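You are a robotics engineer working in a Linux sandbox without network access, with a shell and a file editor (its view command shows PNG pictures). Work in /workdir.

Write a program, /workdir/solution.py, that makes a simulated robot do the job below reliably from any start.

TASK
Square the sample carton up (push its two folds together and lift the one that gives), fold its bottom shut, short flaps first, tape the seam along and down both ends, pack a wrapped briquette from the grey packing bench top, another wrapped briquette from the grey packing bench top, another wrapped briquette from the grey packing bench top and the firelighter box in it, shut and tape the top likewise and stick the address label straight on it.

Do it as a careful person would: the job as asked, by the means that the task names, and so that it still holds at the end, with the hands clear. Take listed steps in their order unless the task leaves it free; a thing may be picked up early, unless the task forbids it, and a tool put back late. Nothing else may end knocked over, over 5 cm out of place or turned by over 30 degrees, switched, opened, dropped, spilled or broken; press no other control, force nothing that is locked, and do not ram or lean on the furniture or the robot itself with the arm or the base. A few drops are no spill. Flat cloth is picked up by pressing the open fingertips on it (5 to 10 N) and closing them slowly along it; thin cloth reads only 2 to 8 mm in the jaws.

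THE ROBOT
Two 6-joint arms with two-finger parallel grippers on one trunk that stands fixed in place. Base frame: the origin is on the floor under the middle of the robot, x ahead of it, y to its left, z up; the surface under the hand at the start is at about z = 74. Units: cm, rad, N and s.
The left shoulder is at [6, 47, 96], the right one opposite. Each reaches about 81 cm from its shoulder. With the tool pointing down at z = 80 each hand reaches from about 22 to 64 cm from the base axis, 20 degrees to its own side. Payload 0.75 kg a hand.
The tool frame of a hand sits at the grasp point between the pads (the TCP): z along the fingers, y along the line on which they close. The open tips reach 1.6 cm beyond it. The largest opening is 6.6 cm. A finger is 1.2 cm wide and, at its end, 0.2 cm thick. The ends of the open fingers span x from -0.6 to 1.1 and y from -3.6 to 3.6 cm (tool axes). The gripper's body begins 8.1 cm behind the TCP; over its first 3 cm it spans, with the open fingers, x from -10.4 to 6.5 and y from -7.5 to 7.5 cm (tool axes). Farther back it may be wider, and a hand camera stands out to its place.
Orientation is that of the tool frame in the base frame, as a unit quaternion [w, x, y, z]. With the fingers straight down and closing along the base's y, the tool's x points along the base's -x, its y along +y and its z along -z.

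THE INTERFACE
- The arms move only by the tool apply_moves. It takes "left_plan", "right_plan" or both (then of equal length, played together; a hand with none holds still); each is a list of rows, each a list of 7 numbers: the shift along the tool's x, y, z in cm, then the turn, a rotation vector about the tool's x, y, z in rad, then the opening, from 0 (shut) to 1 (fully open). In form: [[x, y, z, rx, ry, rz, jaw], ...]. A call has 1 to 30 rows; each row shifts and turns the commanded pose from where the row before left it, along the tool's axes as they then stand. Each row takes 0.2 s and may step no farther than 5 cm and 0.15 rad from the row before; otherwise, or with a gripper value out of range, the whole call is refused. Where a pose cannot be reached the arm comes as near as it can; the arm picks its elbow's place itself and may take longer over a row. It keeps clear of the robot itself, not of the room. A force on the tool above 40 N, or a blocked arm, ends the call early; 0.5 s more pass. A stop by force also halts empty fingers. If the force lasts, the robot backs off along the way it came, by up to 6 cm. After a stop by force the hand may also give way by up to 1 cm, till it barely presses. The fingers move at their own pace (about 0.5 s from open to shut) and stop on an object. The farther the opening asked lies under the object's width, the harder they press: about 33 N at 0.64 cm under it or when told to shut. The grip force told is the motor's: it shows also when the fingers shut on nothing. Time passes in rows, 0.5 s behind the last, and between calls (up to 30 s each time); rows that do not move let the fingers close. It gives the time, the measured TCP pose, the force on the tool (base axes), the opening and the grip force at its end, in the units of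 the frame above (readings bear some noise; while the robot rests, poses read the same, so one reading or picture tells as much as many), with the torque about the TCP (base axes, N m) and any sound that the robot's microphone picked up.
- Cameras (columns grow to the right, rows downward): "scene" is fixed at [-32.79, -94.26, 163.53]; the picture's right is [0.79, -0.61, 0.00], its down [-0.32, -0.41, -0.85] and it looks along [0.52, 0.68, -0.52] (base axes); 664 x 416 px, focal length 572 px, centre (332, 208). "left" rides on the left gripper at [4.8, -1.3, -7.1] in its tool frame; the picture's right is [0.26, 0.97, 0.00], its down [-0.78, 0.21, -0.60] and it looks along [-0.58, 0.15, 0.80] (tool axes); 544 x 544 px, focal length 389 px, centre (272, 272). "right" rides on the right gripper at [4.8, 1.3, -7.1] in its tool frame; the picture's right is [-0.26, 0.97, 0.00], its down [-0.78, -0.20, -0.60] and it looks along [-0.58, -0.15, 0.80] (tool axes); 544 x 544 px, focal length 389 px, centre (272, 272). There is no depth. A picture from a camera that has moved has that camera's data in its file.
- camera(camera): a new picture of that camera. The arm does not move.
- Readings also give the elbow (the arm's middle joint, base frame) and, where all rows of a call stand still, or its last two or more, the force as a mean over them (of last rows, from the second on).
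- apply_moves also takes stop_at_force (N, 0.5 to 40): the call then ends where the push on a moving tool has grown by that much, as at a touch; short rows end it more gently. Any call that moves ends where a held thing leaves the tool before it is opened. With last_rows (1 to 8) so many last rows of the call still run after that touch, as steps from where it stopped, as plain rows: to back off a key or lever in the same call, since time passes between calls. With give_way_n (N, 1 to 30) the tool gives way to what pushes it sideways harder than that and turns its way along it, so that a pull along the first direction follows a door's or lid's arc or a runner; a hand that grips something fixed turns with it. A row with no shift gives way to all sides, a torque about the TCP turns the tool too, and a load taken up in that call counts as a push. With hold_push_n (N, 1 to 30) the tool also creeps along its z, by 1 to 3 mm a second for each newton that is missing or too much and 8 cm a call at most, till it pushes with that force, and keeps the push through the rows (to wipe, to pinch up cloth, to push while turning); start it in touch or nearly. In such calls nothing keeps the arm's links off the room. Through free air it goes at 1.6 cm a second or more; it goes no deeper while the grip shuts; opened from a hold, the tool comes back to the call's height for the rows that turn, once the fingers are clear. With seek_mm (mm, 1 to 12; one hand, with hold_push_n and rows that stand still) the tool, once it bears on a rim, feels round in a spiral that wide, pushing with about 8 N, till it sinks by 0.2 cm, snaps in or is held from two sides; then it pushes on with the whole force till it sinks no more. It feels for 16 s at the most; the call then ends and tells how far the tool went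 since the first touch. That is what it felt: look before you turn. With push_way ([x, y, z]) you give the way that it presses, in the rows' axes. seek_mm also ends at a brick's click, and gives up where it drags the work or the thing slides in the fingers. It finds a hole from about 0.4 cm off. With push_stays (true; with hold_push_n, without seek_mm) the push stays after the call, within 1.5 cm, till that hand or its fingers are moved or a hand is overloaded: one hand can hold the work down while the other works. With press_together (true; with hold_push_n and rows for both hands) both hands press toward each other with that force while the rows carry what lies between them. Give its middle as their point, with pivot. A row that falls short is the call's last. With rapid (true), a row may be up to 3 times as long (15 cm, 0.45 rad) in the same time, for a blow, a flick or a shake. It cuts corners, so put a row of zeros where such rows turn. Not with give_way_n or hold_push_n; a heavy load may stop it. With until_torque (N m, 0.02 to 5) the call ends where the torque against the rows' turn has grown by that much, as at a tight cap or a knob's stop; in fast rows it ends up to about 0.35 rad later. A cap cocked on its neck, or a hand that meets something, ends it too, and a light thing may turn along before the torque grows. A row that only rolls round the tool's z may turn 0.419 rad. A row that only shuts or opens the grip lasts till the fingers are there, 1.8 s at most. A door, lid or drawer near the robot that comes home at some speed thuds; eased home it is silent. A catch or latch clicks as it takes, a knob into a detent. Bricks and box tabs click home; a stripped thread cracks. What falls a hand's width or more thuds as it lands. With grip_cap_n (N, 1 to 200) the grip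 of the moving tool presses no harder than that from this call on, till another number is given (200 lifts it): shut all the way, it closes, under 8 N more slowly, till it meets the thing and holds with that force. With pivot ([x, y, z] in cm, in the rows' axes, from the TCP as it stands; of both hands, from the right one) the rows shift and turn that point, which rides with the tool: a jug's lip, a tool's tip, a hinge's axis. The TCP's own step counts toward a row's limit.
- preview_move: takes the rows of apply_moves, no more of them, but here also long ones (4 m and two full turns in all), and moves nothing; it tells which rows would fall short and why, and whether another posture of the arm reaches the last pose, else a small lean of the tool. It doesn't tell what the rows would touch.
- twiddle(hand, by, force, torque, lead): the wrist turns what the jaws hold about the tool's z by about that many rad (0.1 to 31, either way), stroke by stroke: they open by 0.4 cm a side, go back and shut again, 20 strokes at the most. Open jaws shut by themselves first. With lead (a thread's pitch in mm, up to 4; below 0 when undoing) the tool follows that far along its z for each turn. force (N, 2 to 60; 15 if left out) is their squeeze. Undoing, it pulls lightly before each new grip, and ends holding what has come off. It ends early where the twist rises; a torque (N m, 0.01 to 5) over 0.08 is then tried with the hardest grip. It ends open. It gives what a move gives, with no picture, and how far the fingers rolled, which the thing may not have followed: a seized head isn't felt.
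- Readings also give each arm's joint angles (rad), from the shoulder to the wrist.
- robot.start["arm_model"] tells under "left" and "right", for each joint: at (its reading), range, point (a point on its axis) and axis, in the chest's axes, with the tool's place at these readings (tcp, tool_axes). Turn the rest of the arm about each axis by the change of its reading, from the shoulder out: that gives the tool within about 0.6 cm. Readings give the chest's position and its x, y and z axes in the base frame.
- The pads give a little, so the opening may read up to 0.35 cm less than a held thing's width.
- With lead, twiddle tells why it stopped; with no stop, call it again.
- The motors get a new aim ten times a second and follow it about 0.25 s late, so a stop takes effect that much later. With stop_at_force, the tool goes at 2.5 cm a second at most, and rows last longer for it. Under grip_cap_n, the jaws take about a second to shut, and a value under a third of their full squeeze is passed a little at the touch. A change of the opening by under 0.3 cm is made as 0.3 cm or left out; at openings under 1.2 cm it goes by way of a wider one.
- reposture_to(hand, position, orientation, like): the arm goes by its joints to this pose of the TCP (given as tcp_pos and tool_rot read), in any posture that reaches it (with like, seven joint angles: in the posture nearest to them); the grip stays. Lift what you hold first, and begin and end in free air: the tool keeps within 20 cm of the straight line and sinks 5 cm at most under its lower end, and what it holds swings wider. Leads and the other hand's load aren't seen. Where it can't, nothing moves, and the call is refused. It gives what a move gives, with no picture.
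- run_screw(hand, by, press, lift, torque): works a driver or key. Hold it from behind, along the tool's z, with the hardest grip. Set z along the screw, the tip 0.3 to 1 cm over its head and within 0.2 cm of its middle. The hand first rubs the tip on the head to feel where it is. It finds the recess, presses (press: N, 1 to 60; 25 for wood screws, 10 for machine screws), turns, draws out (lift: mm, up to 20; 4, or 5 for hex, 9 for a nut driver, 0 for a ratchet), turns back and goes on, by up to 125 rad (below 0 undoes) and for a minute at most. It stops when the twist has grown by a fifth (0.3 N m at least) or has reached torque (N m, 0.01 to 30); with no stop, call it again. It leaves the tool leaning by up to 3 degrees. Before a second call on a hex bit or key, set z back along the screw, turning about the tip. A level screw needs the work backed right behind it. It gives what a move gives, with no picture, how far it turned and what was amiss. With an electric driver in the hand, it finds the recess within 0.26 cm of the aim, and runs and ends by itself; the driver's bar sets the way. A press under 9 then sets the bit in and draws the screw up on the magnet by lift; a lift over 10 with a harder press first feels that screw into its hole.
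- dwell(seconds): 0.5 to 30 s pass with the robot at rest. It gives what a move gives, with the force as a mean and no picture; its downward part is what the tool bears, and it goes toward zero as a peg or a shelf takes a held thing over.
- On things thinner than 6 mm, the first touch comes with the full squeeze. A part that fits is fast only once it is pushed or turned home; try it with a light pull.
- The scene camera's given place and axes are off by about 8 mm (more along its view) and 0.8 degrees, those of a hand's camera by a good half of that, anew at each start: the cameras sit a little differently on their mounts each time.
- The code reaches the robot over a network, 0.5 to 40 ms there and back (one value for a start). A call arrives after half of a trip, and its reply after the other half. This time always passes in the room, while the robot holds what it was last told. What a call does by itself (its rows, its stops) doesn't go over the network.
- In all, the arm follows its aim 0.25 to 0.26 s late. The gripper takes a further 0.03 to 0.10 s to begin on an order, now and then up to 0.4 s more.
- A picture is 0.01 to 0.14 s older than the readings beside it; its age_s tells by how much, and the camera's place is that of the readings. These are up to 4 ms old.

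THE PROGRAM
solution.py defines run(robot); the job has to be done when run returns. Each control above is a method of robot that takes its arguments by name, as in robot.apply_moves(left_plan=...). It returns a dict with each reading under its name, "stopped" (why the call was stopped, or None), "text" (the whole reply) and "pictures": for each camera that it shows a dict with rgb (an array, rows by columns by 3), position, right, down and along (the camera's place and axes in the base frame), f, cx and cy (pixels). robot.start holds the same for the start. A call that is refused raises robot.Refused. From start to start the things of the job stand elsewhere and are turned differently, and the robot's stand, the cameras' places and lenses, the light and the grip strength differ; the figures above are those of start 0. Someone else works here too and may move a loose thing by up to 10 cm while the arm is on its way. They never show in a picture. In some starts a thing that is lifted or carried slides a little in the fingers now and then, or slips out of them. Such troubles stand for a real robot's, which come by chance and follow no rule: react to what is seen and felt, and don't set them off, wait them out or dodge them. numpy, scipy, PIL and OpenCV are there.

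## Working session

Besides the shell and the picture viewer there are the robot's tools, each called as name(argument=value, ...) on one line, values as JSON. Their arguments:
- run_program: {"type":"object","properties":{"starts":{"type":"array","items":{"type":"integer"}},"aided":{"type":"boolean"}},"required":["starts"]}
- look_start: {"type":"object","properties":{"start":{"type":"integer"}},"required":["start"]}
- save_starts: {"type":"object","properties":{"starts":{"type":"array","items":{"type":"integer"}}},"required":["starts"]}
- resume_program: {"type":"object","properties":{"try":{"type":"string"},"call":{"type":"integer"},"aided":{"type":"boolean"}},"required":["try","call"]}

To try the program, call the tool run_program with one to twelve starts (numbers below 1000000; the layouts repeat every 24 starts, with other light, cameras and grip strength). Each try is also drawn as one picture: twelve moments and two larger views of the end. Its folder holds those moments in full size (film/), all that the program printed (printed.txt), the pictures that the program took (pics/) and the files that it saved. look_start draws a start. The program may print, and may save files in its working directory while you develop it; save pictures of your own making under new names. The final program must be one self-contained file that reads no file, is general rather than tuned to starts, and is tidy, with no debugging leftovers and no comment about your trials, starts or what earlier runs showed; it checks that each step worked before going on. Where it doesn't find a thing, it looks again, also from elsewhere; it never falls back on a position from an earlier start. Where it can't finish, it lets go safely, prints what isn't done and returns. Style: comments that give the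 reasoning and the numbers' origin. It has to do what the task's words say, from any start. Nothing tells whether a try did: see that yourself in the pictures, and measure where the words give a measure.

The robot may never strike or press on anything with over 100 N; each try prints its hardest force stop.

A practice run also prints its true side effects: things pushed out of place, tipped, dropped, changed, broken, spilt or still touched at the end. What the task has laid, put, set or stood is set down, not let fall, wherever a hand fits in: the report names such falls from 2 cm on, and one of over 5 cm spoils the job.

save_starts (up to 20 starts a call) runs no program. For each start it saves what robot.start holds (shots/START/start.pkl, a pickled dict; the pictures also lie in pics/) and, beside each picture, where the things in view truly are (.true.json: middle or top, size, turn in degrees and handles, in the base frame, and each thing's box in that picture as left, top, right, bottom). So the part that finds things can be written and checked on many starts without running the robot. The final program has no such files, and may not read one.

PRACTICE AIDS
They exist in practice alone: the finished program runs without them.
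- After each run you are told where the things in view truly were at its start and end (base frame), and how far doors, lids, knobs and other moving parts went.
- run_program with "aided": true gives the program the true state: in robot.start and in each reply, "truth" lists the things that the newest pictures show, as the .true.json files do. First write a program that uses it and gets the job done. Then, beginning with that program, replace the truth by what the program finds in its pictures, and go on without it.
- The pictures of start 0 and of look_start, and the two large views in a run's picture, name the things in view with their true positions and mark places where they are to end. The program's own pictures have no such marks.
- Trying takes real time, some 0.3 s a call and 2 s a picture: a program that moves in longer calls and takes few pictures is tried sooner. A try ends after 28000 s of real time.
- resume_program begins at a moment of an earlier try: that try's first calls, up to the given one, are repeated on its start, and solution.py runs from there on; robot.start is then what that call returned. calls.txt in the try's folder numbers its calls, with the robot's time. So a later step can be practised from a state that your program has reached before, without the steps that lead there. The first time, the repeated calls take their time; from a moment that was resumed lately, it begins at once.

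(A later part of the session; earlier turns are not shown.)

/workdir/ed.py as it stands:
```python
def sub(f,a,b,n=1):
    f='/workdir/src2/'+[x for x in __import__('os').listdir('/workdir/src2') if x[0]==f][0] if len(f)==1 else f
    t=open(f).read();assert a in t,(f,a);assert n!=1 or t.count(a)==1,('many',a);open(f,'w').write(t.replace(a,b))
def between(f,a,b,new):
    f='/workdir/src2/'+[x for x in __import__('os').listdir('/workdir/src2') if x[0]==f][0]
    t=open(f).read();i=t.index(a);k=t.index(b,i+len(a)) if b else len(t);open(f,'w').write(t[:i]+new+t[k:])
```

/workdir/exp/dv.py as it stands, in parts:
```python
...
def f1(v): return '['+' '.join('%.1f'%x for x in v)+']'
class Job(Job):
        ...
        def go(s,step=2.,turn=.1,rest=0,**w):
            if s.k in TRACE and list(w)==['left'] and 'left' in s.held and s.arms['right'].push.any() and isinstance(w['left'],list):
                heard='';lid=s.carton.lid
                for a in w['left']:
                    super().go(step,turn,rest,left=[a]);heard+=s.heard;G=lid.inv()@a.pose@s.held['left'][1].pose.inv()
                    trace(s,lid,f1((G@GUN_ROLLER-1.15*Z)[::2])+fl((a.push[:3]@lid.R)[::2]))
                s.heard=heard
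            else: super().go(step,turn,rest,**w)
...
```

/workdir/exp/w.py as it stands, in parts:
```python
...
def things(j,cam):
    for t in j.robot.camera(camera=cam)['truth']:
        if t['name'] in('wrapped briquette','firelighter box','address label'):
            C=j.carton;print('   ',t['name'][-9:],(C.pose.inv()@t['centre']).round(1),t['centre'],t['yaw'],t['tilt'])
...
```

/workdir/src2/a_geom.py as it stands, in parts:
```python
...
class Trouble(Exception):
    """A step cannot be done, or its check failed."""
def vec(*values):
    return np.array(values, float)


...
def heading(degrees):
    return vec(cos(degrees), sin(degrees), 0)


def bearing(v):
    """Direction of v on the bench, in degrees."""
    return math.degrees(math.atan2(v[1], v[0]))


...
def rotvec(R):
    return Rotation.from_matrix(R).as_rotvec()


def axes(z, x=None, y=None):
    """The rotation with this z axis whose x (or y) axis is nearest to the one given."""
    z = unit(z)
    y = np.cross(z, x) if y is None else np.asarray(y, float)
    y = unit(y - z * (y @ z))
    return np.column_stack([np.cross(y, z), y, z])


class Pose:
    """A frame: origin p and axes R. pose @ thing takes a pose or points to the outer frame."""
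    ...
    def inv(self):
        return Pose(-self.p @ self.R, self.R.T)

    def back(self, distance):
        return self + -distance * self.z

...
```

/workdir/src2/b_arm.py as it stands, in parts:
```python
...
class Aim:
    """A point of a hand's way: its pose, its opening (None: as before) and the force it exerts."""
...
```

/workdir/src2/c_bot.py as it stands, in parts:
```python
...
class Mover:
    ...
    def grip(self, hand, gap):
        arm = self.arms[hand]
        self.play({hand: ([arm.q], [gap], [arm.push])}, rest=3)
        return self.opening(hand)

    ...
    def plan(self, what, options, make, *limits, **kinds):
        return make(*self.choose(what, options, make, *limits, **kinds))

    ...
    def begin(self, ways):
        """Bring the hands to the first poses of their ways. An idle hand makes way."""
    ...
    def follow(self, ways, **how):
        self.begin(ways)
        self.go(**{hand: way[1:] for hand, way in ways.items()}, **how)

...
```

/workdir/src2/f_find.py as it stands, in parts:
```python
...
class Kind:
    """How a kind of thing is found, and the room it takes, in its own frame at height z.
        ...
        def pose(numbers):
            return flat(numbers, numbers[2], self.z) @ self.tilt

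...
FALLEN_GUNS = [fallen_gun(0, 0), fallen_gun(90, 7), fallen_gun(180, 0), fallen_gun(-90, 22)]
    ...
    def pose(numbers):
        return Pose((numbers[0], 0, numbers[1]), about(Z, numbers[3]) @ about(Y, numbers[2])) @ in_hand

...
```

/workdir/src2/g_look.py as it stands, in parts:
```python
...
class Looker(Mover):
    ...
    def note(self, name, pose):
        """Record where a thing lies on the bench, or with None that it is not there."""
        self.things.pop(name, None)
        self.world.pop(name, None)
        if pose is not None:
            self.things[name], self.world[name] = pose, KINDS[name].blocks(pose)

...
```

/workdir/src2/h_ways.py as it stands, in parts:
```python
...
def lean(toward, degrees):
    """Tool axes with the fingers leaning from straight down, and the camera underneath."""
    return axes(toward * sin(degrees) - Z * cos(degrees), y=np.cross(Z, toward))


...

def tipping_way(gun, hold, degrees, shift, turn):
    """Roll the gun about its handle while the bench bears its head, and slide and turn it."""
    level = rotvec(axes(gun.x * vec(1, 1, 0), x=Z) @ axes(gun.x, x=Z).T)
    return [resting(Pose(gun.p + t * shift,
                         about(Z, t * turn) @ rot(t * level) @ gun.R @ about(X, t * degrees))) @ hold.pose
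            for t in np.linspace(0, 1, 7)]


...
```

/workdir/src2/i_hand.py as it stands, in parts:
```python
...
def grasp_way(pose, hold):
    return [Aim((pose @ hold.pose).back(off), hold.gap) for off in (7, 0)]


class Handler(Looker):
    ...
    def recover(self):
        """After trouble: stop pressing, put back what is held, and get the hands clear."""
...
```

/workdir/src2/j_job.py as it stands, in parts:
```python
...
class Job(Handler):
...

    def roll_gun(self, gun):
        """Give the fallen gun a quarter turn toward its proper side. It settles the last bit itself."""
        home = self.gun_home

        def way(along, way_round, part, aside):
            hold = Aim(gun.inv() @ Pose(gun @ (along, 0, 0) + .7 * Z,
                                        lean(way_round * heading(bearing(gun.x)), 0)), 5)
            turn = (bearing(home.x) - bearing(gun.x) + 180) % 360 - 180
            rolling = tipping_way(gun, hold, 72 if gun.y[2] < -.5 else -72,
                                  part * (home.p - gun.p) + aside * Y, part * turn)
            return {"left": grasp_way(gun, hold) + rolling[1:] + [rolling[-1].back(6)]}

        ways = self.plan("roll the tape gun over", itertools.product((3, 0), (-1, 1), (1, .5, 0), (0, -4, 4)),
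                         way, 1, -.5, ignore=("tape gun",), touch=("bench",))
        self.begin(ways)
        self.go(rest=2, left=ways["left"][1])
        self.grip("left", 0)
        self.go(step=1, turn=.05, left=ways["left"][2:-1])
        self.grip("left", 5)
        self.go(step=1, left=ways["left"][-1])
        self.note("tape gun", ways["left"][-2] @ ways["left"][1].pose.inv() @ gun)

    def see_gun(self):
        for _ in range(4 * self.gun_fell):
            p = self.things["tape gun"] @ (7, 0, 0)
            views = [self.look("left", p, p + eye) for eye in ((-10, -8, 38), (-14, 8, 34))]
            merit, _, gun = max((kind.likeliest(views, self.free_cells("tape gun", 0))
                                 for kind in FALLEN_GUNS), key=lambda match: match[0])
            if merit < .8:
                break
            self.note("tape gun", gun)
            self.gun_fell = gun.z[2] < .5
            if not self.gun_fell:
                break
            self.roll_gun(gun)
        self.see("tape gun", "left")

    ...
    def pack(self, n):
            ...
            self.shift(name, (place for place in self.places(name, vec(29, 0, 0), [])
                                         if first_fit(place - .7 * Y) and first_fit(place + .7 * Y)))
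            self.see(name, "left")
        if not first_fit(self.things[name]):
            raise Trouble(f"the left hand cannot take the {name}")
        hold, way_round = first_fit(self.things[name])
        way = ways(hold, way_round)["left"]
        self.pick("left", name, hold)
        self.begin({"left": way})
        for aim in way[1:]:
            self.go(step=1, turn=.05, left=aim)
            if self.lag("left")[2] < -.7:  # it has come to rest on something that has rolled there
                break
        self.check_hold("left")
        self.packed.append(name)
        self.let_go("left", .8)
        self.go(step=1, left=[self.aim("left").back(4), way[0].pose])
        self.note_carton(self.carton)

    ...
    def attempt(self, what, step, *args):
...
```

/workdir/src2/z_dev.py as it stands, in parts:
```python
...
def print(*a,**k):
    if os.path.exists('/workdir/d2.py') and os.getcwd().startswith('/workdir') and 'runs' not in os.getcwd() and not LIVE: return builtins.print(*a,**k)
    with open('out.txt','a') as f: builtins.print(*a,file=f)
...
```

```bash
cd /workdir && cat src2/f_find.py src2/g_look.py
```

```text
def flat_carton(x, y, degrees):
    return Carton(Pose((x, y, BENCH + .56), axes(heading(degrees - 90), y=Z)), 2)


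def find_flat_carton(views):
    # The carton is always laid out across the bench, with its top flaps away from the packer.
    score, p, b = search([(from_above(views, "card", BENCH + 1), patch(18.5, 12.65, 2.5))],
                         range(30, 151, 3))
    if score < .45:
        raise Trouble("the flat carton is not to be seen")
    return vec(p[0], p[1], b)


def calibrate(arms, views, guess):
    """Fit both arms' errors, and the flat carton's place, to the carton's outlines.

    The spreads are those that the task gives for the cameras' mounts; those of the joints and
    shoulders are what such fits find.
    """
    spread = np.r_[np.radians([1, .3, .3, 3, 1.5, 2.5]), .5, .5, .25, [.006] * 3, [.5] * 3]

    def shape(numbers):
        for arm, own in zip(arms, numbers[3:].reshape(-1, 15)):
            arm.offset, arm.shift = own[:6], own[6:9]
            arm.camera = Pose(arm.mount.p + own[12:], rot(own[9:12]) @ arm.mount.R)
        for view in views:
            view.place()
        return [corners_of(box) for box in flat_carton(*numbers[:3]).panels()]

    numbers, share, _ = fit(views, shape, "warm", np.r_[guess, np.zeros(15 * len(arms))],
                            np.r_[3, 3, 6, np.tile(spread, len(arms))],
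                            (60, 45, 30, 20, 12, 8, 5, 4))
    if share < .6:
        shape(0 * numbers)
        raise Trouble("the pictures of the flat carton do not agree")
    for view in views:
        view.mask()
    return flat_carton(*numbers[:3])


def fit_carton(views, guess):
    """The carton's place, skew and upper flaps, from a near guess; and the share of outline found."""
    def carton(numbers):
        new = guess.moved(vec(*numbers[:2], 0), numbers[2]).skewed(guess.skew + numbers[3])
        if new.up:
            new.flaps[new.up] += numbers[4:]
        return new

    loose = np.where(guess.flaps[guess.up or TOP] == 90, .1, (15, 8, 15, 8))  # 90 is held shut
    skew = .1 if guess.skew < 3 or guess.up == TOP else 3 if guess.up else 10
    numbers, share, _ = fit(views, lambda n: [corners_of(box) for box in carton(n).panels()], "warm",
                            np.zeros(8), np.r_[2, 2, 8, skew, loose])
    numbers[4:] *= loose > 1
    return carton(numbers), share


def swing_flaps(views, guess):
    """Swing each upper flap to where the carton covers most card and least else in the views."""
    carton = copy.deepcopy(guess)
    worths = [view.free * (view.kind("card") - 3 * view.kind("pale")) for view in views]

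    def worth(i, degrees):
        carton.flaps[carton.up][i] = degrees
        solids = [corners_of(box) for box in carton.panels()]
        # A flap in full view sweeps some 300 pixels a degree; a hidden one stays as guessed.
        return (sum(each[view.covered(solids) > 0].sum() for view, each in zip(views, worths))
                - 40 * abs(degrees - guess.flaps[carton.up][i]))

    for i in (0, 2, 1, 3, 0, 2) if carton.up else ():
        angles = [guess.flaps[carton.up][i], *range(-60 if i % 2 == 0 else -12, 85, 6)]
        carton.flaps[carton.up][i] = max(angles, key=functools.partial(worth, i))
    return carton


def place_carton(views, guess):
    """Shift and turn a guess, by up to 14 cm and 40 degrees, till most of it looks like card."""
    shifts = vec(*itertools.product(np.arange(-14, 15), np.arange(-14, 15), [0]))
    best = -1, guess
    for degrees in range(-40, 41, 5):
        points = guess.moved(0, degrees).points()[None] + shifts[:, None]
        seen = [view.sample("warm", view.project(points)) for view in views]
        score = sum(np.where(free, value, .8).mean(1) for value, free in seen)
        if score.max() > best[0]:
            best = score.max(), guess.moved(shifts[score.argmax()], degrees)
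    return best[1]


class Kind:
    """How a kind of thing is found, and the room it takes, in its own frame at height z.

    marks: (colour, height, pattern) for the search; solids, colour: for the fit of its outline;
    boxes: pairs of opposite corners, while it lies; spheres, width: while it is in the jaws;
    tilt: its frame's turn out of the level.
    """

    def __init__(self, z, marks, bearings, solids, colour, boxes=(), spheres=(), width=0.0,
                 tilt=Pose()):
        self.z, self.marks, self.bearings, self.tilt = z, marks, bearings, tilt
        self.solids, self.colour, self.boxes = solids, colour, boxes
        self.spheres, self.width = vec(*spheres), width

    def blocks(self, pose):
        return [block(pose, *corners) for corners in self.boxes]

    def refine(self, views, p, degrees):
        def pose(numbers):
            return flat(numbers, numbers[2], self.z) @ self.tilt

        views = sorted(views, key=lambda view: not view.sees(p) or norm(view.pose.p - p) / 999)[:4]
        numbers, share, _ = fit(views, lambda n: [pose(n) @ solid for solid in self.solids],
                                self.colour, vec(p[0], p[1], degrees), vec(1, 1, 8), (12, 8, 5, 4))
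        return pose(numbers), share

    def likeliest(self, views, allowed):
        """The merit (2 at most) of the best match, the place where the search had it, and its pose."""
        layers = [(from_above(views, colour, z), pattern) for colour, z, pattern in self.marks]
        matches = []
        for bearings in np.array_split(self.bearings, 2):  # the search may have it end for end
            score, p, degrees = search(layers, bearings, allowed)
            pose, share = self.refine(views, p + self.z * Z, degrees)
            matches.append((score + share * (score > .36 and share > .25), p, pose))
        return max(matches, key=lambda match: match[0])

    def find(self, views, allowed):
        for _ in range(4):
            merit, p, pose = self.likeliest(views, allowed)
            if merit > .8:
                return pose
            allowed = allowed & (norm(MAP - p) > 4)
        return None


def brick(low, high):
    return corners_of(block(Pose(), low, high))


BRIQUETTE = Kind(BENCH + 1.9, [("card", 76.4, patch(4.6, 1.6, 1.5)), ("solid", 76, patch(6, 1.9, 1.5))],
                 range(0, 180, 10),
                 [np.vstack([r * RING[:, ::-1] + u * X
                             for u, r in ((-5.9, 1.4), (-4.7, 1.9), (4.7, 1.9), (5.9, 1.4))])],
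                 "solid", [((-6, -1.9, -1.9), (6, 1.9, 1.9))],
                 [(u, 0, 0, 1.9) for u in np.linspace(-4.1, 4.1, 4)], 3.64)
# The box has a dark stripe down one side of its top, which looks like shade; the rest is fitted.
FIRELIGHTERS = Kind(BENCH + 1.5, [("orange", 77, patch(4.5, 1.7, 1.5, (0, .8))), ("printed", 77, patch(4.5, 2.5, 2))],
                    range(0, 360, 10),
                    [vec(*[(u, v, w) for u in (-4.5, 4.5)
                           for v, w in ((-.95, 1.5), (2.5, 1.5), (2.5, -1.5), (.6, -1.5))])],
                    "orange", [((-4.5, -2.5, -1.5), (4.5, 2.5, 1.5))],
                    [(u, v, 0, 1.5) for u in (-3, -1, 1, 3) for v in (-1, 1)], 4.92)
# The gun lies on its side: x runs from the handle's middle to the head, y toward the tape roll.
TAPE_GUN = Kind(BENCH + 2.9, [("red", 78, patch(6.3, 1.1, 1.5, (.3, 0))),
                              ("red", 79.3, patch(0, 0, 1.5, (13.2, 2.5), 3.75))],
                range(-180, 180, 6),
                [brick((-5.75, -.95, -1.55), (7, .95, 1.55)), 3.63 * RING + vec(12.95, 2.7, 2.4)],
                "red", [((-6, -1.2, -2), (8, 1.2, 2)), ((7.8, -3, -2.9), (18.6, 7.8, 2.9)),
                        ((17, -4.9, -2.9), (24.3, 2, 2.6))],
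                [*[(u, 0, 0, 2.3) for u in (-4, -1, 2)],
                 *[(13.3 + 2.6 * u, 2.4 + 2.6 * v, 0, 3.6) for u, v, _ in RING[::3]],
                 *[(u, v, w, 1.4) for u, v in ((23, -3.6), (21, -1.5), (19.5, -3)) for w in (-1.6, 1.6)]],
                2.16)
GUN_ROLL = np.vstack([5.5 * RING + vec(12.95, 2.7, w) for w in (-2.4, 2.4)])
GUN_SOLIDS = [np.vstack([GUN_ROLL] + [1.15 * RING + vec(23.1, -3.7, w) for w in (-2.4, 2.4)]),
              TAPE_GUN.solids[0]]  # the tape from the roll to the roller, and the handle


def resting(gun):
    """A pose of the gun, raised or lowered till it touches the bench."""
    return gun + (BENCH - (gun @ np.vstack(GUN_SOLIDS + [(13, 2, -2.9)]))[:, 2].min()) * Z


def fallen_gun(roll, pitch):
    """The gun as it may lie after a fall: on either side, or on edge with its handle's end down."""
    tilt = Pose(R=about(Y, -pitch) @ about(X, roll))
    z, tape = resting(tilt).p[2], tilt @ GUN_ROLL
    marks = [("red", z + 1, patch(6, 1.3, 1.5)),
             ("warm", z + tape[:, 2].mean() + 2, patch(*.45 * np.ptp(tape, 0)[:2], 2, tape.mean(0)))]
    return Kind(z, marks, range(-180, 180, 6), GUN_SOLIDS, "warm", tilt=tilt)


FALLEN_GUNS = [fallen_gun(0, 0), fallen_gun(90, 7), fallen_gun(180, 0), fallen_gun(-90, 22)]
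# The label lies on its dark feeder, and its -x end stands out over the feeder's front.
LABEL = Kind(BENCH + 7.5, [("light", 81.5, patch(5.7, 3.8, 2))], range(-85, 86, 6),
             [brick((-5.7, -3.8, -.02), (5.7, 3.8, 0))],
             "light", [((-3.5, -6, -7.5), (8.5, 6, 0)), ((-5.7, -3.8, -.3), (0, 3.8, .1))],
             [(u, v, w, 2) for u, w in ((-1.5, -1.5), (3, -4.5)) for v in (-2, 2)])
STUCK_LABEL = Kind(BENCH + 2 * LID, [("pale", BENCH + 2 * LID, patch(5.7, 3.8, 1))], range(0, 180, 6),
                   LABEL.solids, "pale")
GOODS = ["first briquette", "second briquette", "third briquette", "firelighter box"]
KINDS = {"tape gun": TAPE_GUN, "label": LABEL, GOODS[3]: FIRELIGHTERS,
         **dict.fromkeys(GOODS[:3], BRIQUETTE)}


def fit_held_gun(view, tool, in_hand):
    """The gun's pose in the tool frame, from the outline of its tape roll, roller and handle.

    Between the pads it can slide and turn in their plane, and twist a little. Gives None if it has
    turned too far.
    """
    def pose(numbers):
        return Pose((numbers[0], 0, numbers[1]), about(Z, numbers[3]) @ about(Y, numbers[2])) @ in_hand

    numbers, share, _ = fit([view], lambda n: [tool @ pose(n) @ solid for solid in GUN_SOLIDS],
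                            "warm", np.zeros(4), vec(.7, .5, 6, 3), (40, 24, 16, 10, 6, 4))
    return pose(numbers) if share > .35 and abs(numbers[2]) < 12 else None


def taped(views, lid):
    """Whether tape lies over the whole seam, and from its ends at least 3.5 cm down the walls.

    Its gloss can wash out its colour, so it is only asked to differ from the card beside it.
    """
    faces = [(Z, np.outer(np.linspace(-10, 10, 20), X))]
    faces += [(side * X, side * (LENGTH / 2 + BOARD) * X - np.outer(np.linspace(1.2, 3.5, 6), Z))
              for side in (-1, 1)]
    across = vec(-.9, -.3, .3, .9, -6, -5, 5, 6)[:, None, None] * Y
    for normal, line in faces:
        points, found = lid @ (line + across), np.zeros(len(line), bool)
        for view in views:
            warmth, free = view.sample("warmth", view.project(points))
            if unit(view.pose.p - points[0, 0]) @ lid.R @ normal > .15 and free[4:].any():
                found |= free[:4].all(0) & (abs(warmth[:4].mean(0) - np.median(warmth[4:][free[4:]])) > .12)
        if found.mean() < .8:
            return False
    return True


def away_from(boxes, distance, z=BENCH + 1):
    """The cells of the map that are at least so far from the boxes."""
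    return box_distance(MAP + z * Z, boxes) > distance


def find_room(views):
    """The bench's front edge, the map's cells where things may lie, and the fixed things."""
    # A wooden bench with other work adjoins on the right, and a wall 119 cm to the left of that.
    wood = np.median(from_above(views, "warm", BENCH, 1)[36:90], axis=0)
    right = MAP[0, max(range(20, 130), key=lambda k: 2 * wood[k - 8:k].sum() - wood[k:k + 30].sum()), 1]
    along = MAP[0, :, 1] - right
    light = from_above(views, "light", BENCH, 0)
    rise = np.roll(light, -2, axis=0) - np.roll(light, 2, axis=0)
    edge = np.median(rise[20:52, abs(along - 50) < 50], axis=1)  # the floor before it is dark
    front = MAP[20 + edge.argmax(), 0, 0] + .5 if edge.max() > .3 else 18.0
    # The leaflet is 42 cm wide and leans back by 28 degrees from a bright, straight foot.
    _, p, degrees = search([(ramp(rise, .1, .3), patch(.8, 21, 2))], range(-16, 17, 2),
                           (abs(MAP[..., 0] - front - 41) < 14) & (abs(along - 65) < 35))
    foot = flat(p, degrees)
    usable = (abs(along - 60) < 58) & away_from([block(foot, (0, -30, 0), (50, 30, 9))], 1.5)
    return front, usable, {
        "leaflet": [block(foot @ Pose(R=about(Y, 28)), (0, -22, 0), (16, 22, 30.5))],
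        "room": [block(Pose(), (0, -150, 0), (150, right - 2, 90)),
                 block(Pose(), (-50, right + 118, 0), (150, 150, 250)),
                 block(Pose(), (front + 59, -150, 0), (150, 150, 250))]}


# ----------------------------------------------------------------------------------------------
# Looking for the things
# ----------------------------------------------------------------------------------------------

def camera_pose(picture):
    return Pose(picture["position"], axes(picture["along"], x=picture["right"]))


class Looker(Mover):
    def __init__(self, robot):
        super().__init__(robot)
        self.things = {}  # the poses of the loose things on the bench
        self.front = self.usable = None  # the bench's front edge, and its free part on the map
        self.carton = None
        self.carton_was = []  # what else the carton may be like, if the last move of it failed

    def shoot(self, hand):
        arm, other = self.arms[hand], OTHER[hand]
        picture = self.robot.camera(camera=hand)["pictures"][hand]
        # The picture's own pose is newer than the last move's readings.
        read = camera_pose(picture) @ arm.mount.inv()
        q = Arm(hand).solve(read.p[None], read.R[None], self.joints(hand)[3])[0]
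        return View(picture, arm, q, self.opening(hand), self.hull(other, self.joints(other)))

    def viewpoint(self, hand, at, eye, roll):
        """The open hand's pose that shows `at` above the picture's middle, clear of the fingers."""
        arm = self.arms[hand]
        sight = axes(arm.camera.z - .2 * arm.camera.y, x=X)
        R = axes(at - eye, x=unit(arm.shoulder - eye) - Z) @ about(Z, roll) @ sight.T
        return {hand: [Aim(placed(R, arm.camera.p, eye), OPEN)]}

    def look(self, hand, at, eye):
        """A picture of a place from `eye`, or from as near to that as there is room."""
        easy = vec(28, 25 * self.arms[hand].side, 114)

        def way(part, roll):
            return self.viewpoint(hand, at, eye + part * (easy - eye), roll)

        options = itertools.product((0, .15, .3, .5, .75, 1), (0, 35, -35, 70, -70))
        self.begin(way(*self.choose("look", options, way, enough=2.5)))
        self.wait(.5)
        return self.shoot(hand)

    def overview(self, x=37):
        """Pictures of the whole bench from above."""
        return [self.look(hand, vec(x, y, BENCH), vec(x - 9, eye, 115))
                for hand, y, eye in (("left", 62, 53), ("left", 34, 35), ("left", 8, 14),
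                                     ("right", 0, -7), ("right", -20, -24), ("right", -40, -41))]

    def circle(self, hand, at):
        """Pictures of a place from seven postures that differ as much as the room allows."""
        postures, chosen, views = [], [self.arms[hand].q], []
        self.park(OTHER[hand])
        for eye in self.random.uniform((19, -30, 98), (55, 60, 122), (600, 3)):
            if 27 < norm(eye - at) < 55 and unit(eye - at)[2] > .5:
                room, paths = self.rate(self.viewpoint(hand, at, eye, self.random.uniform(-150, 150)), 3)
                postures += list(paths[hand]) if room > 3 else []
        for _ in range(min(7, len(postures))):
            apart = norm((np.array(postures)[:, None] - chosen) * vec(2, 2, 2, 1, 1.5, .6))
            chosen.append(postures[apart.min(1).argmax()])
        del chosen[0]
        while chosen:
            with contextlib.suppress(Trouble):  # one posture less does no harm
                self.travel(hand, chosen.pop(norm(chosen - self.arms[hand].q).argmin()))
                self.wait(.5)
                views.append(self.shoot(hand))
        return views

    def survey(self):
        """Calibrate the arms on the flat carton, and find everything."""
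        # Till more is known, keep above all that may stand on the bench and before the leaflet.
        self.world["room"] = [block(Pose(), (x, y, 0), (150, 150, z)) for x, y, z in
                              ((0, -150, 88), (56, -150, 102), (75, -150, 200), (-50, 68, 200))]
        for hand in HANDS:
            if self.arms[hand].mount is None:
                mount = self.where(hand).inv() @ camera_pose(self.robot.start["pictures"][hand])
                self.arms[hand].mount = self.arms[hand].camera = mount
        for hand in HANDS:
            self.settle(hand)
        self.park("right")
        views = self.overview(37 + self.random.uniform(-2, 2))
        for arm in self.arms.values():  # the bench makes up the bluer half of these pictures
            tones = np.hstack([view.tones()[:2, view.free > 0] for view in views if view.arm is arm])
            arm.cast = np.median(tones[:, tones[0] < np.median(tones[0])], axis=1)
        guess = find_flat_carton(views)
        for hand in HANDS[::-1]:
            views += self.circle(hand, vec(guess[0], guess[1], BENCH))
        self.note_carton(calibrate(list(self.arms.values()), views, guess))
        self.front, self.usable, fixed = find_room(views)
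        self.world.update(fixed)
        for name in KINDS:
            self.note(name, KINDS[name].find(views, self.free_cells(name)))
        for name in KINDS:
            if name not in self.things:
                self.seek(name)

    def note(self, name, pose):
        """Record where a thing lies on the bench, or with None that it is not there."""
        self.things.pop(name, None)
        self.world.pop(name, None)
        if pose is not None:
            self.things[name], self.world[name] = pose, KINDS[name].blocks(pose)

    def note_carton(self, carton, *instead):
        self.carton, self.carton_was, self.world["carton"] = carton, list(instead), carton.panels()

    def boxes(self, *but):
        return [box for name, boxes in self.world.items() if name not in ("bench", *but) for box in boxes]

    def free_cells(self, name, distance=1.5):
        return self.usable & away_from(self.boxes(name), distance)

    def seek(self, name):
        """Look for a thing all over the bench, then from other places."""
        for x in (40, 32):
            self.note(name, KINDS[name].find(self.overview(x), self.free_cells(name)))
            if name in self.things:
                return
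        raise Trouble(f"the {name} is not to be seen")

    def see(self, name, hand):
        """Look at a thing again: it may have rolled, or someone may have moved it."""
        for height, radius in ((27, 13), (41, 24)) if name in self.things else ():
            p = self.things[name].p
            view = self.look(hand, p, p + height * Z + 8 * unit(self.arms[hand].shoulder - p))
            pose = KINDS[name].find([view], self.free_cells(name) & (norm((MAP - p)[..., :2]) < radius))
            if pose is not None:
                return self.note(name, pose)
        return self.seek(name)

    def see_carton(self):
        """Look at the carton from both ends, and from higher up if it is not as expected."""
        lid, views, guesses = self.carton.lid, [], [self.carton] + self.carton_was
        busy = [hand for hand, arm in self.arms.items() if len(arm.load) or arm.push.any()]

        def refit(guess):
            return fit_carton(views, swing_flaps(views, fit_carton(views, guess)[0]))

        for enough, *eyes in ((.7, (-28, -6, 17), (24, 11, 19)), (.5, (-26, 4, 30), (8, 14, 34))):
            views += [self.look(hand, self.carton.pose.p, lid @ eye + 12 * (self.carton.skew < 9) * Z)
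                      for hand, eye in zip(HANDS[::-1], eyes) if hand not in busy]
            for view in views:  # the wooden bench has the colour of card
                view.leave_out_right_of(MAP[self.usable, 1].min())
            fits = [refit(guess) for guess in guesses]
            if max(share for _, share in fits) < .7:
                fits += [refit(place_carton(views, guess)) for guess in guesses]
            carton, share = max(fits, key=lambda found: found[1])
            if share > enough:
                self.note_carton(carton)
                return views
        raise Trouble("the carton is not to be made out")
```

```bash
cd /workdir && cat exp/dv.py; grep -n "kind\|tip\|roll the" runs/085_start104/out.txt | cut -c1-170 | head -60
```

```text
NAMES=('front','left','back','right')
def truecarton(T,old=None):
    sk=[T[k]['now'] if k!='back wall' else 180-T[k]['now'] for k in('left wall','right wall','back wall') if k in T]
    C=Carton(Pose(),np.mean(sk) if sk else old.skew if old else 90);A=[];B=[];DA=[];DB=[]
    for i,k in enumerate(NAMES):
        f=C.wall(i)[0];w=T.get(k+' wall' if i else 'sample carton')
        if w: A.append(f.p-.15*f.y);B.append(w['centre'])
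        if w and i: DA.append(-Z);DB.append(w['axis'])
        for e,n in((BOTTOM,'bottom'),(TOP,'top')):
            t=T.get(f'{k} {n} flap');C.flaps[e][i]=t['now'] if t else np.nan
            if t: g=C.flap(e,i);A+=[g.p-.15*f.y,g.p-.15*f.y+3.8*g.z];B+=[t['pivot'],t['centre']];DA.append(-g.x);DB.append(t['axis'])
    A=np.array(A);B=np.array(B,float)
    R=Rotation.align_vectors(np.vstack([B-B.mean(0),5*np.array(DB)]),np.vstack([A-A.mean(0),5*np.array(DA)]))[0].as_matrix()
    C.pose=Pose(B.mean(0)-R@A.mean(0),R);return C
def why(j,ways,touch=(),ignore=(),poke=()):
    rows=interpolate({h:j.aims(h,w) for h,w in ways.items()},2.5,.2);H={};out='';paths=j.rate(ways,99)[1]
    for h,(P,R,g,_) in rows.items():
        Q=paths[h];low=JOINT_LOW.copy();low[2]=ELBOW_OFFSET+.3;m=np.minimum(Q-low,JOINT_HIGH-Q);k=np.unravel_index(m.argmin(),m.shape)
        out+=f' {h[0]}/{len(Q)}:'+(f' joint{k[1]} r{k[0]} {20*m.min():.1f};' if m.min()<.05 else '')+(f' wrist {wrist_room(Q):.1f};' if wrist_room(Q)<1 else '');c,r=H[h]=j.hull(h,Q,g)
        for n,b in j.world.items():
            if n in ignore: continue
            d=box_distance(c,b)-r
            if n=='robot': d[:,:ARM]-=1.7
            if n in touch: d[:,:FINGERS]=99;d[:,FINGERS+len(BODY)+9:]=99
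            if n in poke: d[:,[0,len(FINGER)]]=99
            k=np.unravel_index(d.argmin(),d.shape)
            if d.min()<1: out+=f' {n} r{k[0]} s{k[1]} {d.min():.1f};'
    if len(H)==2:
        (c,r),(c2,r2)=H['left'],H['right'];d=norm(c[:,:,None]-c2[:,None])-r[:,None]-r2-1;k=np.unravel_index(d.argmin(),d.shape)
        if d.min()<1: out+=f' apart {[int(v) for v in k]} {d.min():.1f}'
    return out
ALLWHY=0
def reason(e):
    tb=e.__traceback__;o=' <'
    while tb:
        f=tb.tb_frame;o+=f' {f.f_code.co_name}';L=f.f_locals
        if f.f_code.co_name=='go' and 'Q' in L and 'cannot reach' in str(e):
            Q=L['Q'];low=JOINT_LOW.copy();low[2]=ELBOW_OFFSET+.1;m=np.minimum(Q-low,JOINT_HIGH-Q);k=np.unravel_index(m.argmin(),m.shape);o+=f' joint{k[1]}={Q[k]:.2f} r{k[0]}/{len(Q)}'
        if f.f_code.co_name=='roll': o+=str(L['track'][-1])
        tb=tb.tb_next
    return o+'>'
def fl(v): return '['+' '.join('%.0f'%x for x in v)+']'
def f1(v): return '['+' '.join('%.1f'%x for x in v)+']'
class Job(Job):
    k=0;loud=1
    def shoot(s,hand):
        v=super().shoot(hand);s.robot.acc={**s.robot.__dict__.get('acc',{}),**s.robot.fresh};return v
    def choose(s,what,options,make,*a,**kw):
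        options=list(options);kinds={k:v for k,v in kw.items() if k in('touch','poke','ignore')};quiet=what=='look' or GOODS[0] in kw.get('ignore',())
        try: o=super().choose(what,options,make,*a,**kw)
        except Trouble:
            if ALLWHY and what!='look':
                for o in options[:ALLWHY]: print('     ',[x for x in o if not isinstance(x,Aim)],why(s,make(*o),**kinds))
            if not quiet and options: o=max(options,key=lambda o:s.rate(make(*o),**kinds)[0]);print('  NO ROOM',what,[x for x in o if not isinstance(x,Aim)],why(s,make(*o),**kinds))
            raise
        r=0 if quiet else s.rate(make(*o),**kinds)[0]
        if not quiet and (s.loud>1 or s.loud and r<-.3): print('  ',what,[x for x in o if not isinstance(x,Aim)],'%.1f'%r,why(s,make(*o),**kinds))
        return o
    def attempt(s,what,step,*a):
        def wrapped(*a):
            try: return step(*a)
            except (Trouble,s.robot.Refused) as e: print('  !!',f'#{s.robot.n}',reason(e));raise
        return super().attempt(what,wrapped,*a)
    def see_carton(s):
        s.robot.acc={}
        try: return super().see_carton()
        finally:
            C=s.carton;t=''
            if any('flap' in k for k in s.robot.acc):
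                T=truecarton(s.robot.acc,C);t='err '+f1([*(C.pose.p-T.pose.p),bearing(C.pose.x)-bearing(T.pose.x)])+' true %.0f '%T.skew+fl(T.flaps[C.up or 1])+(' TILT %.2f'%T.pose.z[2] if .02<abs(T.pose.z[2])<.999 else '')
            if s.loud: print(f'  #{s.robot.n} carton',f1([*C.pose.p[:2],bearing(C.pose.x)]),'%.0f'%C.skew,fl(C.flaps[C.up or 1]),'sh %.2f'%LAST[0],t)
    def see(s,name,hand):
        super().see(name,hand);P=s.things[name];key={'tape gun':'red tape gun','label':'address label'}.get(name,name if 'box' in name else 'wrapped briquette')
        T=[t for t in (s.robot.pics[-1]['truth'] or []) if t['name']==key] if s.robot.pics else [];e=''
        if T: t=min(T,key=lambda t:norm(P.p-t['centre']));e='err '+f1([*(P.p-t.get('handles',[t['centre']])[0])[:2],(bearing(P.x)-t['yaw']+45)%90-45])
        if s.loud: print(f'  #{s.robot.n} {name}',f1([*P.p[:2],bearing(P.x)]),e)
    def stuck_label(s):
        r=super().stuck_label()
        if r: q=s.carton.lid.inv()@r;print(f'  #{s.robot.n} LABEL',f1([*q.p[:2],(bearing(q.x)+90)%180-90]))
        return r
LAST=[0]
_fc=fit_carton
def fit_carton(v,g):
    r=_fc(v,g);k=id(v[-1]);LAST[:]=[max(r[1],LAST[0]) if LAST[-1] is v[-1] else r[1],v[-1]];return r
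_fg=fit_held_gun
def fit_held_gun(v,t,g):
    r=_fg(v,t,g);N=GUN_HOLD.pose.inv();r and print('   in hand',f1(r@GUN_ROLLER-N@GUN_ROLLER),f1(np.degrees(rotvec(r.R@N.R.T))));return r
UPTO=99;VERB=()
def main(j):
    S=j.steps()
    while j.k<min(len(S),UPTO):
        s=j.robot;s.verbose=j.k in VERB;s.states[s.n]=plain({k:v for k,v in j.__dict__.items() if k not in('robot','reply')})
        if j.loud: print(f'== {j.k} {S[j.k][0]} @{s.n} t={j.reply["t"]}')
        if not j.attempt(*S[j.k]): print('GAVE UP');break
        j.k+=1
    if j.gun_home and UPTO>50: j.attempt('gun',j.return_gun)
    j.attempt('finish',j.finish)
    print('END',j.robot.n,j.reply['t'])
def trace(j,lid,tag=''):
    s=j.robot;s.camera(camera='scene');T=s.fresh;o=f'#{s.n} {tag}'
    t=T.get('red tape gun')
    if t and 'left' in j.held:
        W=j.where('left');a,b=W.inv()@t['handles'][0],W.inv()@t['centre'];N=GUN_HOLD.pose.inv()
        R=Rotation.align_vectors([b-a],[N.R@vec(9.34,1.7,0)])[0].as_matrix();G=lid.inv()@W@Pose(a,R@N.R)
        o+=' roller '+f1(G@GUN_ROLLER-1.15*Z)+' tilt %.0f'%np.degrees(np.arctan2(-G.x[0],-G.x[2]))+' inh '+f1(np.degrees(rotvec(R)))
    if any('flap' in k for k in T):
        C=truecarton(T,j.carton);o+=' C '+f1([*(lid.inv()@C.lid.p),bearing(C.pose.x)-bearing(lid.x)])+fl(C.flaps[C.up or 1])
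    print(o,'F',fl(np.array(j.reply['left_ft_force'])@lid.R),'g%.2f'%j.opening('left'),j.heard)
def traced(cls):
    class T(cls):
        def go(s,step=2.,turn=.1,rest=0,**w):
            if s.k in TRACE and list(w)==['left'] and 'left' in s.held and s.arms['right'].push.any() and isinstance(w['left'],list):
                heard='';lid=s.carton.lid
                for a in w['left']:
                    super().go(step,turn,rest,left=[a]);heard+=s.heard;G=lid.inv()@a.pose@s.held['left'][1].pose.inv()
                    trace(s,lid,f1((G@GUN_ROLLER-1.15*Z)[::2])+fl((a.push[:3]@lid.R)[::2]))
                s.heard=heard
            else: super().go(step,turn,rest,**w)
    return T
TRACE=();Job=traced(Job)
6:     kind 0 0.44 [49.7 44.9 76.9 12.1]
7:     kind 1 1.10 [50.0 43.4 78.8 16.5]
8:     kind 2 0.53 [52.3 43.0 76.4 17.0]
9:     kind 3 0.89 [50.0 43.3 79.0 16.2] ([50.1, 43.3, 78.6], 17.0, 90)
10:  NO ROOM roll the tape gun over [3, 1, 1, -4]  l/19: bench r15 s17 -1.1;
12:Trying to gun: there is no room to roll the tape gun over.
17:     kind 0 0.42 [50.3 43.8 76.9 8.3]
18:     kind 1 1.08 [50.1 43.5 78.8 17.0]
19:     kind 2 0.48 [50.6 42.5 76.4 18.2]
20:     kind 3 0.81 [50.1 43.3 79.0 16.6] ([50.1, 43.3, 78.6], 17.0, 90)
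21:  NO ROOM roll the tape gun over [3, 1, 0.5, -4]  l/19: bench r15 s17 -1.1;
23:Trying to gun: there is no room to roll the tape gun over.
26:tip 72  l/19: bench r15 s17 -1.1; carton r12 s25 -3.5;
40:     kind 0 0.37 [52.6 56.4 76.9 -51.4]
41:     kind 1 0.34 [47.9 58.3 78.8 144.4]
42:     kind 2 1.06 [53.2 56.9 76.4 -31.8]
43:     kind 3 0.34 [48.5 60.4 79.0 132.4] ([50.1, 43.3, 78.6], 17.0, 90)
44:   roll the tape gun over [3, 1, 1, -4] 0.5  l/19: bench r15 s17 0.5;
54:     kind 0 0.73 [20.5 33.7 76.9 -169.7]
55:     kind 1 0.42 [38.5 38.1 78.8 8.9]
56:     kind 2 0.94 [39.3 36.9 76.4 10.0]
57:     kind 3 0.40 [39.3 36.2 79.0 -5.1] ([50.1, 43.3, 78.6], 17.0, 90)
58:   roll the tape gun over [0, 1, 0, 0] 0.5  l/19: bench r15 s17 0.5; carton r1 s12 0.5;
68:     kind 0 0.74 [20.6 33.6 76.9 -169.7]
69:     kind 1 0.43 [21.1 35.4 78.8 -170.3]
70:     kind 2 0.90 [39.2 36.9 76.4 10.4]
71:     kind 3 0.40 [38.8 35.6 79.0 -5.4] ([50.1, 43.3, 78.6], 17.0, 90)
72:   roll the tape gun over [0, 1, 0, 0] 0.4  l/19: bench r15 s17 0.5; carton r1 s12 0.4;
81:     kind 0 0.73 [21.0 31.3 76.9 -173.6]
82:     kind 1 0.71 [21.6 33.1 78.8 -175.2]
83:     kind 2 0.87 [20.8 34.6 76.4 -173.6]
84:     kind 3 0.37 [21.8 33.9 79.0 -178.4] ([50.1, 43.3, 78.6], 17.0, 90)
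85:  NO ROOM roll the tape gun over [3, -1, 0, -4]  l/19: bench r15 s12 0.5; carton r12 s25 -3.6;
87:Trying to gun: there is no room to roll the tape gun over.
90:tip -80  l/19: joint4 r18 0.7; bench r15 s12 -1.1; carton r11 s25 -3.7;
110:     kind 0 0.82 [35.9 43.7 76.9 31.4]
111:     kind 1 0.86 [36.7 42.2 78.8 32.2]
112:     kind 2 1.11 [38.0 40.9 76.4 31.6]
113:     kind 3 0.74 [36.6 42.3 79.0 32.5] ([50.1, 43.3, 78.6], 17.0, 90)
114:  NO ROOM roll the tape gun over [0, 1, 1, 0]  l/19: bench r15 s17 0.5; robot r18 s26 -1.1; room r18 s25 0.3; carton r3 s12 -0.3;
116:Trying to gun: there is no room to roll the tape gun over.
119:tip -80  l/19: joint3 r12 -43.4; wrist -438.1; bench r15 s12 -1.1; robot r16 s18 -6.4; carton r3 s17 -1.7;
135:     kind 0 0.72 [20.8 33.3 76.9 -155.2]
136:     kind 1 0.41 [20.6 35.3 78.8 -157.1]
137:     kind 2 0.89 [38.1 41.1 76.4 24.9]
138:     kind 3 0.40 [38.0 39.6 79.0 8.0] ([37.9, 41.0, 76.7], 26.0, 176)
139:tip -60  l/13: joint5 r9 -35.9; wrist -363.0; robot r12 s18 -3.5; carton r2 s17 -0.7;
151:     kind 0 0.73 [20.6 33.7 76.9 -156.1]
152:     kind 1 0.42 [20.5 35.7 78.8 -158.0]
153:     kind 2 0.92 [38.0 41.2 76.4 23.7]
154:     kind 3 0.39 [37.8 40.1 79.0 10.6] ([37.8, 41.1, 76.7], 25.0, 176)
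155:   roll the tape gun over [3, 1, 1, -4] -0.5  l/19: bench r15 s17 0.5; carton r1 s12 -0.5;
164:     kind 0 0.76 [20.3 34.4 76.9 -161.2]
165:     kind 1 0.70 [20.4 36.4 78.8 -163.8]
166:     kind 2 0.94 [38.4 40.3 76.4 18.4]
167:     kind 3 0.39 [38.5 38.3 79.0 -5.2] ([38.1, 40.2, 76.7], 20.0, 176)
168:   roll the tape gun over [0, 1, 0, 0] -0.4  l/19: bench r15 s17 0.5; robot r18 s26 -0.4;
178:     kind 0 0.38 [37.1 42.0 76.9 28.9]
179:     kind 1 0.66 [21.7 31.9 78.8 -154.3]
180:     kind 2 0.86 [39.0 38.9 76.4 28.6]
```

```bash
cd /workdir && grep -l "tape gun is not in the hand" runs/0[6-8]*/out.txt; for f in $(grep -l "tape gun is not in the hand" runs/07[5-9]*/out.txt runs/081*/out.txt); do echo $f; grep -B3 -A4 "tape gun is not in the hand" $f | cut -c1-150 | head -12; done; ls runs | wc -l
```

```text
127
```

```bash
cd /workdir && grep -h "^Trying" runs/07[4-9]*/out.txt runs/081*/out.txt | cut -c1-130 | sort | uniq -c | sort -rn | head -50; cat tr
```

```text
     12 Trying to pack the firelighter box: the firelighter box is not in the hand.
      6 Trying to tape the top: the tape is not all along the seam and down both ends.
      6 Trying to pack the firelighter box: the firelighter box is no longer where it was.
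      6 Trying to make room: there is no place to square the carton.
      4 Trying to square the carton: the carton does not stay square.
      3 Trying to tack the top shut: the tape gun is not to be seen.
      3 Trying to tack the top shut: the carton is not to be made out.
      3 Trying to tack the bottom shut: the tape gun does not sit in the hand as it should.
      3 Trying to tack the bottom shut: the left arm cannot reach along its way.
      3 Trying to pack the firelighter box: stopped in row 7 (right hand): the held thing left the tool; the commanded pose is now the mea
      3 Trying to gun: the tape gun is not to be seen.
      3 Trying to fold the top's short flaps: there is no room to crease a flap.
      3 Trying to fold the bottom's short flaps: the carton does not stand where it was set.
      3 Trying to fold the bottom's short flaps: a short flap has stayed up.
      2 Trying to tape the bottom: the tape is not all along the seam and down both ends.
      2 Trying to square the carton: stopped in row 18 (left hand): the arm was blocked (hand on something outside); the commanded pose is
      2 Trying to square the carton: stopped in row 16 (left hand): the arm was blocked (hand on something outside); the commanded pose is
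      2 Trying to put the tape gun back: the tape gun is not to be seen.
      2 Trying to pack the third briquette: the first briquette is no longer where it was.
      2 Trying to make room: the third briquette is no longer where it was.
      2 Trying to make room: the flat carton does not slide to its place.
      2 Trying to fold the top's long flaps: there is no room to turn the carton over.
      1 Trying to turn the carton over and open its top: it found no way there; nothing moved.
      1 Trying to tape the top: stopped in row 5 (left hand): the held thing left the tool; the commanded pose is now the measured one.
      1 Trying to tape the top: stopped in row 27 (left hand): the held thing left the tool; the commanded pose is now the measured one.
      1 Trying to tack the bottom shut: stopped in row 4 (left hand): the held thing left the tool; the commanded pose is now the measured
      1 Trying to square the carton: stopped in row 19 (left hand): the arm was blocked (hand on something outside); the commanded pose is
      1 Trying to square the carton: stopped in row 16 (right hand): the force on the tool passed its limit at 40 N (the readings are from
      1 Trying to put the tape gun back: stopped in row 16 (left hand): the held thing left the tool; the commanded pose is now the measur
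      1 Trying to pack the third briquette: stopped in row 1 (left hand): the force on the tool passed its limit at 49 N (the readings are
      1 Trying to pack the second briquette: the first briquette is no longer where it was.
      1 Trying to pack the firelighter box: stopped in row 6 (right hand): the held thing left the tool; the commanded pose is now the mea
      1 Trying to pack the firelighter box: stopped in row 1 (left hand): the force on the tool passed its limit at 40 N (the readings are
      1 Trying to make room: stopped in row 9 (left hand): the force on the tool passed its limit at 44 N (the readings are from after the
      1 Trying to fold the top's long flaps: a long flap has not folded.
      1 Trying to fold the bottom's short flaps: there is no room to crease a flap.
      1 Trying to fold the bottom's long flaps: stopped in row 1 (right hand): the arm was blocked (hand on something outside); the comman
      1 Trying to find the things: the tape gun is not to be seen.
#!/bin/bash
# troubles of a batch
for d in /workdir/runs/$(printf %03d $1)_start${2:-*}; do echo "## ${d##*_}"; grep -E "Trying|!!|NO ROOM|GAVE|END|Error|TILT|Not done|LOST|LABEL" $d/out.txt | sed 's/ wrapped//; s/Trying to //; s/choose choose//' | cut -c1-170 | awk '!s[$0]++'; done
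```

```bash
cd /workdir && cat ed.py && cat > tmp/e1.py <<'EOF'
from ed import *
sub('h','''def tipping_way(gun, hold, degrees, shift, turn):
    """Roll the gun about its handle while the bench bears its head, and slide and turn it."""
    level = rotvec(axes(gun.x * vec(1, 1, 0), x=Z) @ axes(gun.x, x=Z).T)
''','''def tipping_way(gun, hold, degrees, shift, turn, slope=0):
    """Roll the gun about its handle while the bench bears its head, and slide and turn it."""
    level = rotvec(axes(heading(bearing(gun.x)) - slope * Z, x=Z) @ axes(gun.x, x=Z).T)
''')
between('j','    def roll_gun(','    def see_gun(','''    def roll_gun(self, gun):
        """Give the fallen gun a quarter turn toward its proper side.

        From its wrong side it has to be stood right on its edge, with the handle raised to make room
        for the gripper. From an edge it tips over by itself after some 30 degrees.
        """
        home, flipped = self.gun_home, gun.z[2] < -.5
        degrees, slope = (-97, .22) if flipped else (-58 * np.sign(gun.y[2]), 0)

        def ways(along, way_round, part, aside):
            R = lean(way_round * heading(bearing(gun.x)), 0)
            hold = Aim(gun.inv() @ Pose(gun @ (along, 0, 0) + .7 * Z, R), 5)
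            turn = (bearing(home.x) - bearing(gun.x) + 180) % 360 - 180
            way = tipping_way(gun, hold, degrees, part * (home.p - gun.p) + aside * Y, part * turn, slope)
            off = way[-1] + (8 + along) * way_round * way[-1].x if flipped else way[-1].back(6)
            return {"left": grasp_way(gun, hold) + way[1:] + [off]}

        options = itertools.product((3, 0), (-1, 1), (1, .5, 0), (0, -4, 4, 8))
        way = self.plan("roll the tape gun over", options, ways, .4, -.5,
                        ignore=("tape gun",), touch=("bench",))["left"]
        self.follow({"left": way[:2]}, rest=2)
        self.grip("left", 0)
        self.go(step=1, turn=.05, left=way[2:-1])
        self.grip("left", 3 if flipped else 5)
        self.go(step=1, left=way[-1])
        self.note("tape gun", way[-2] @ way[1].pose.inv() @ gun)

''')
sub('j','''        self.follow({"left": way[:2]}, rest=2)
        self.grip("left", 0)
        self.go(step=1, turn=.05, left=way[2:-1])''','''        self.begin({"left": way})
        self.go(rest=2, left=way[1])
        self.grip("left", 0)
        self.go(step=1, turn=.05, left=way[2:-1])''')
EOF
PYTHONPATH=. python3 tmp/e1.py && grep -n "def see_gun" src2/j_job.py && cat > exp/o.py <<'EOF'
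ATTEMPTS=2
_l=Kind.likeliest
def lk(s,v,a):
    r=_l(s,v,a)
    if s in FALLEN_GUNS: print('     kind',FALLEN_GUNS.index(s),'%.2f'%r[0],f1([*r[2]@vec(9.34,1.7,0),bearing(r[2].x)]),*[(t['centre'],t['yaw'],t.get('tilt')) for t in [JJ[0].robot.fresh.get('red tape gun')] if t and s is FALLEN_GUNS[3]])
    return r
Kind.likeliest=lk;JJ=[];Job.loud=2
def main(j):
    JJ.append(j);j.robot.verbose=False;j.recover();j.attempt('gun',j.return_gun)
    # deliberately flip it: stand on edge the other way is not reachable, so lift, roll and release low
    for n in range(2):
        g=j.things['tape gun']
        if n:
            j.gun_fell=True;j.roll_gun=lambda g:(_ for _ in ()).throw(Trouble('x'))
            with contextlib.suppress(Trouble): j.see_gun()
            del j.roll_gun;g=j.things['tape gun']
        def ways(along,wr,aside,turn):
            hold=Aim(g.inv()@Pose(g@(along,0,0)+.7*Z,lean(wr*heading(bearing(g.x)),0)),5);w=tipping_way(g,hold,58 if n else 97,aside*Y,turn,0 if n else .22)
            return {'left':grasp_way(g,hold)+w[1:]+[w[-1].back(6) if n else w[-1]+(8+along)*wr*w[-1].x]}
        w=j.plan('tip',itertools.product((3,0),(-1,1),(0,5,10,15),(0,-20,-40,20,40)),ways,.4,-.5,ignore=('tape gun',),touch=('bench',))['left']
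        j.begin({'left':w});j.go(rest=2,left=w[1]);j.grip('left',0);j.go(step=1,turn=.05,left=w[2:-1]);j.grip('left',5 if n else 3);j.go(step=1,left=w[-1]);j.note('tape gun',w[-2]@w[1].pose.inv()@g)
    print('FLIPPED?',j.robot.n);j.gun_fell=True;j.attempt('gun',j.return_gun)
EOF
./m 81:104 291
```

```text
def sub(f,a,b,n=1):
    f='/workdir/src2/'+[x for x in __import__('os').listdir('/workdir/src2') if x[0]==f][0] if len(f)==1 else f
    t=open(f).read();assert a in t,(f,a);assert n!=1 or t.count(a)==1,('many',a);open(f,'w').write(t.replace(a,b))
def between(f,a,b,new):
    f='/workdir/src2/'+[x for x in __import__('os').listdir('/workdir/src2') if x[0]==f][0]
    t=open(f).read();i=t.index(a);k=t.index(b,i+len(a)) if b else len(t);open(f,'w').write(t[:i]+new+t[k:])
391:    def see_gun(self):
```

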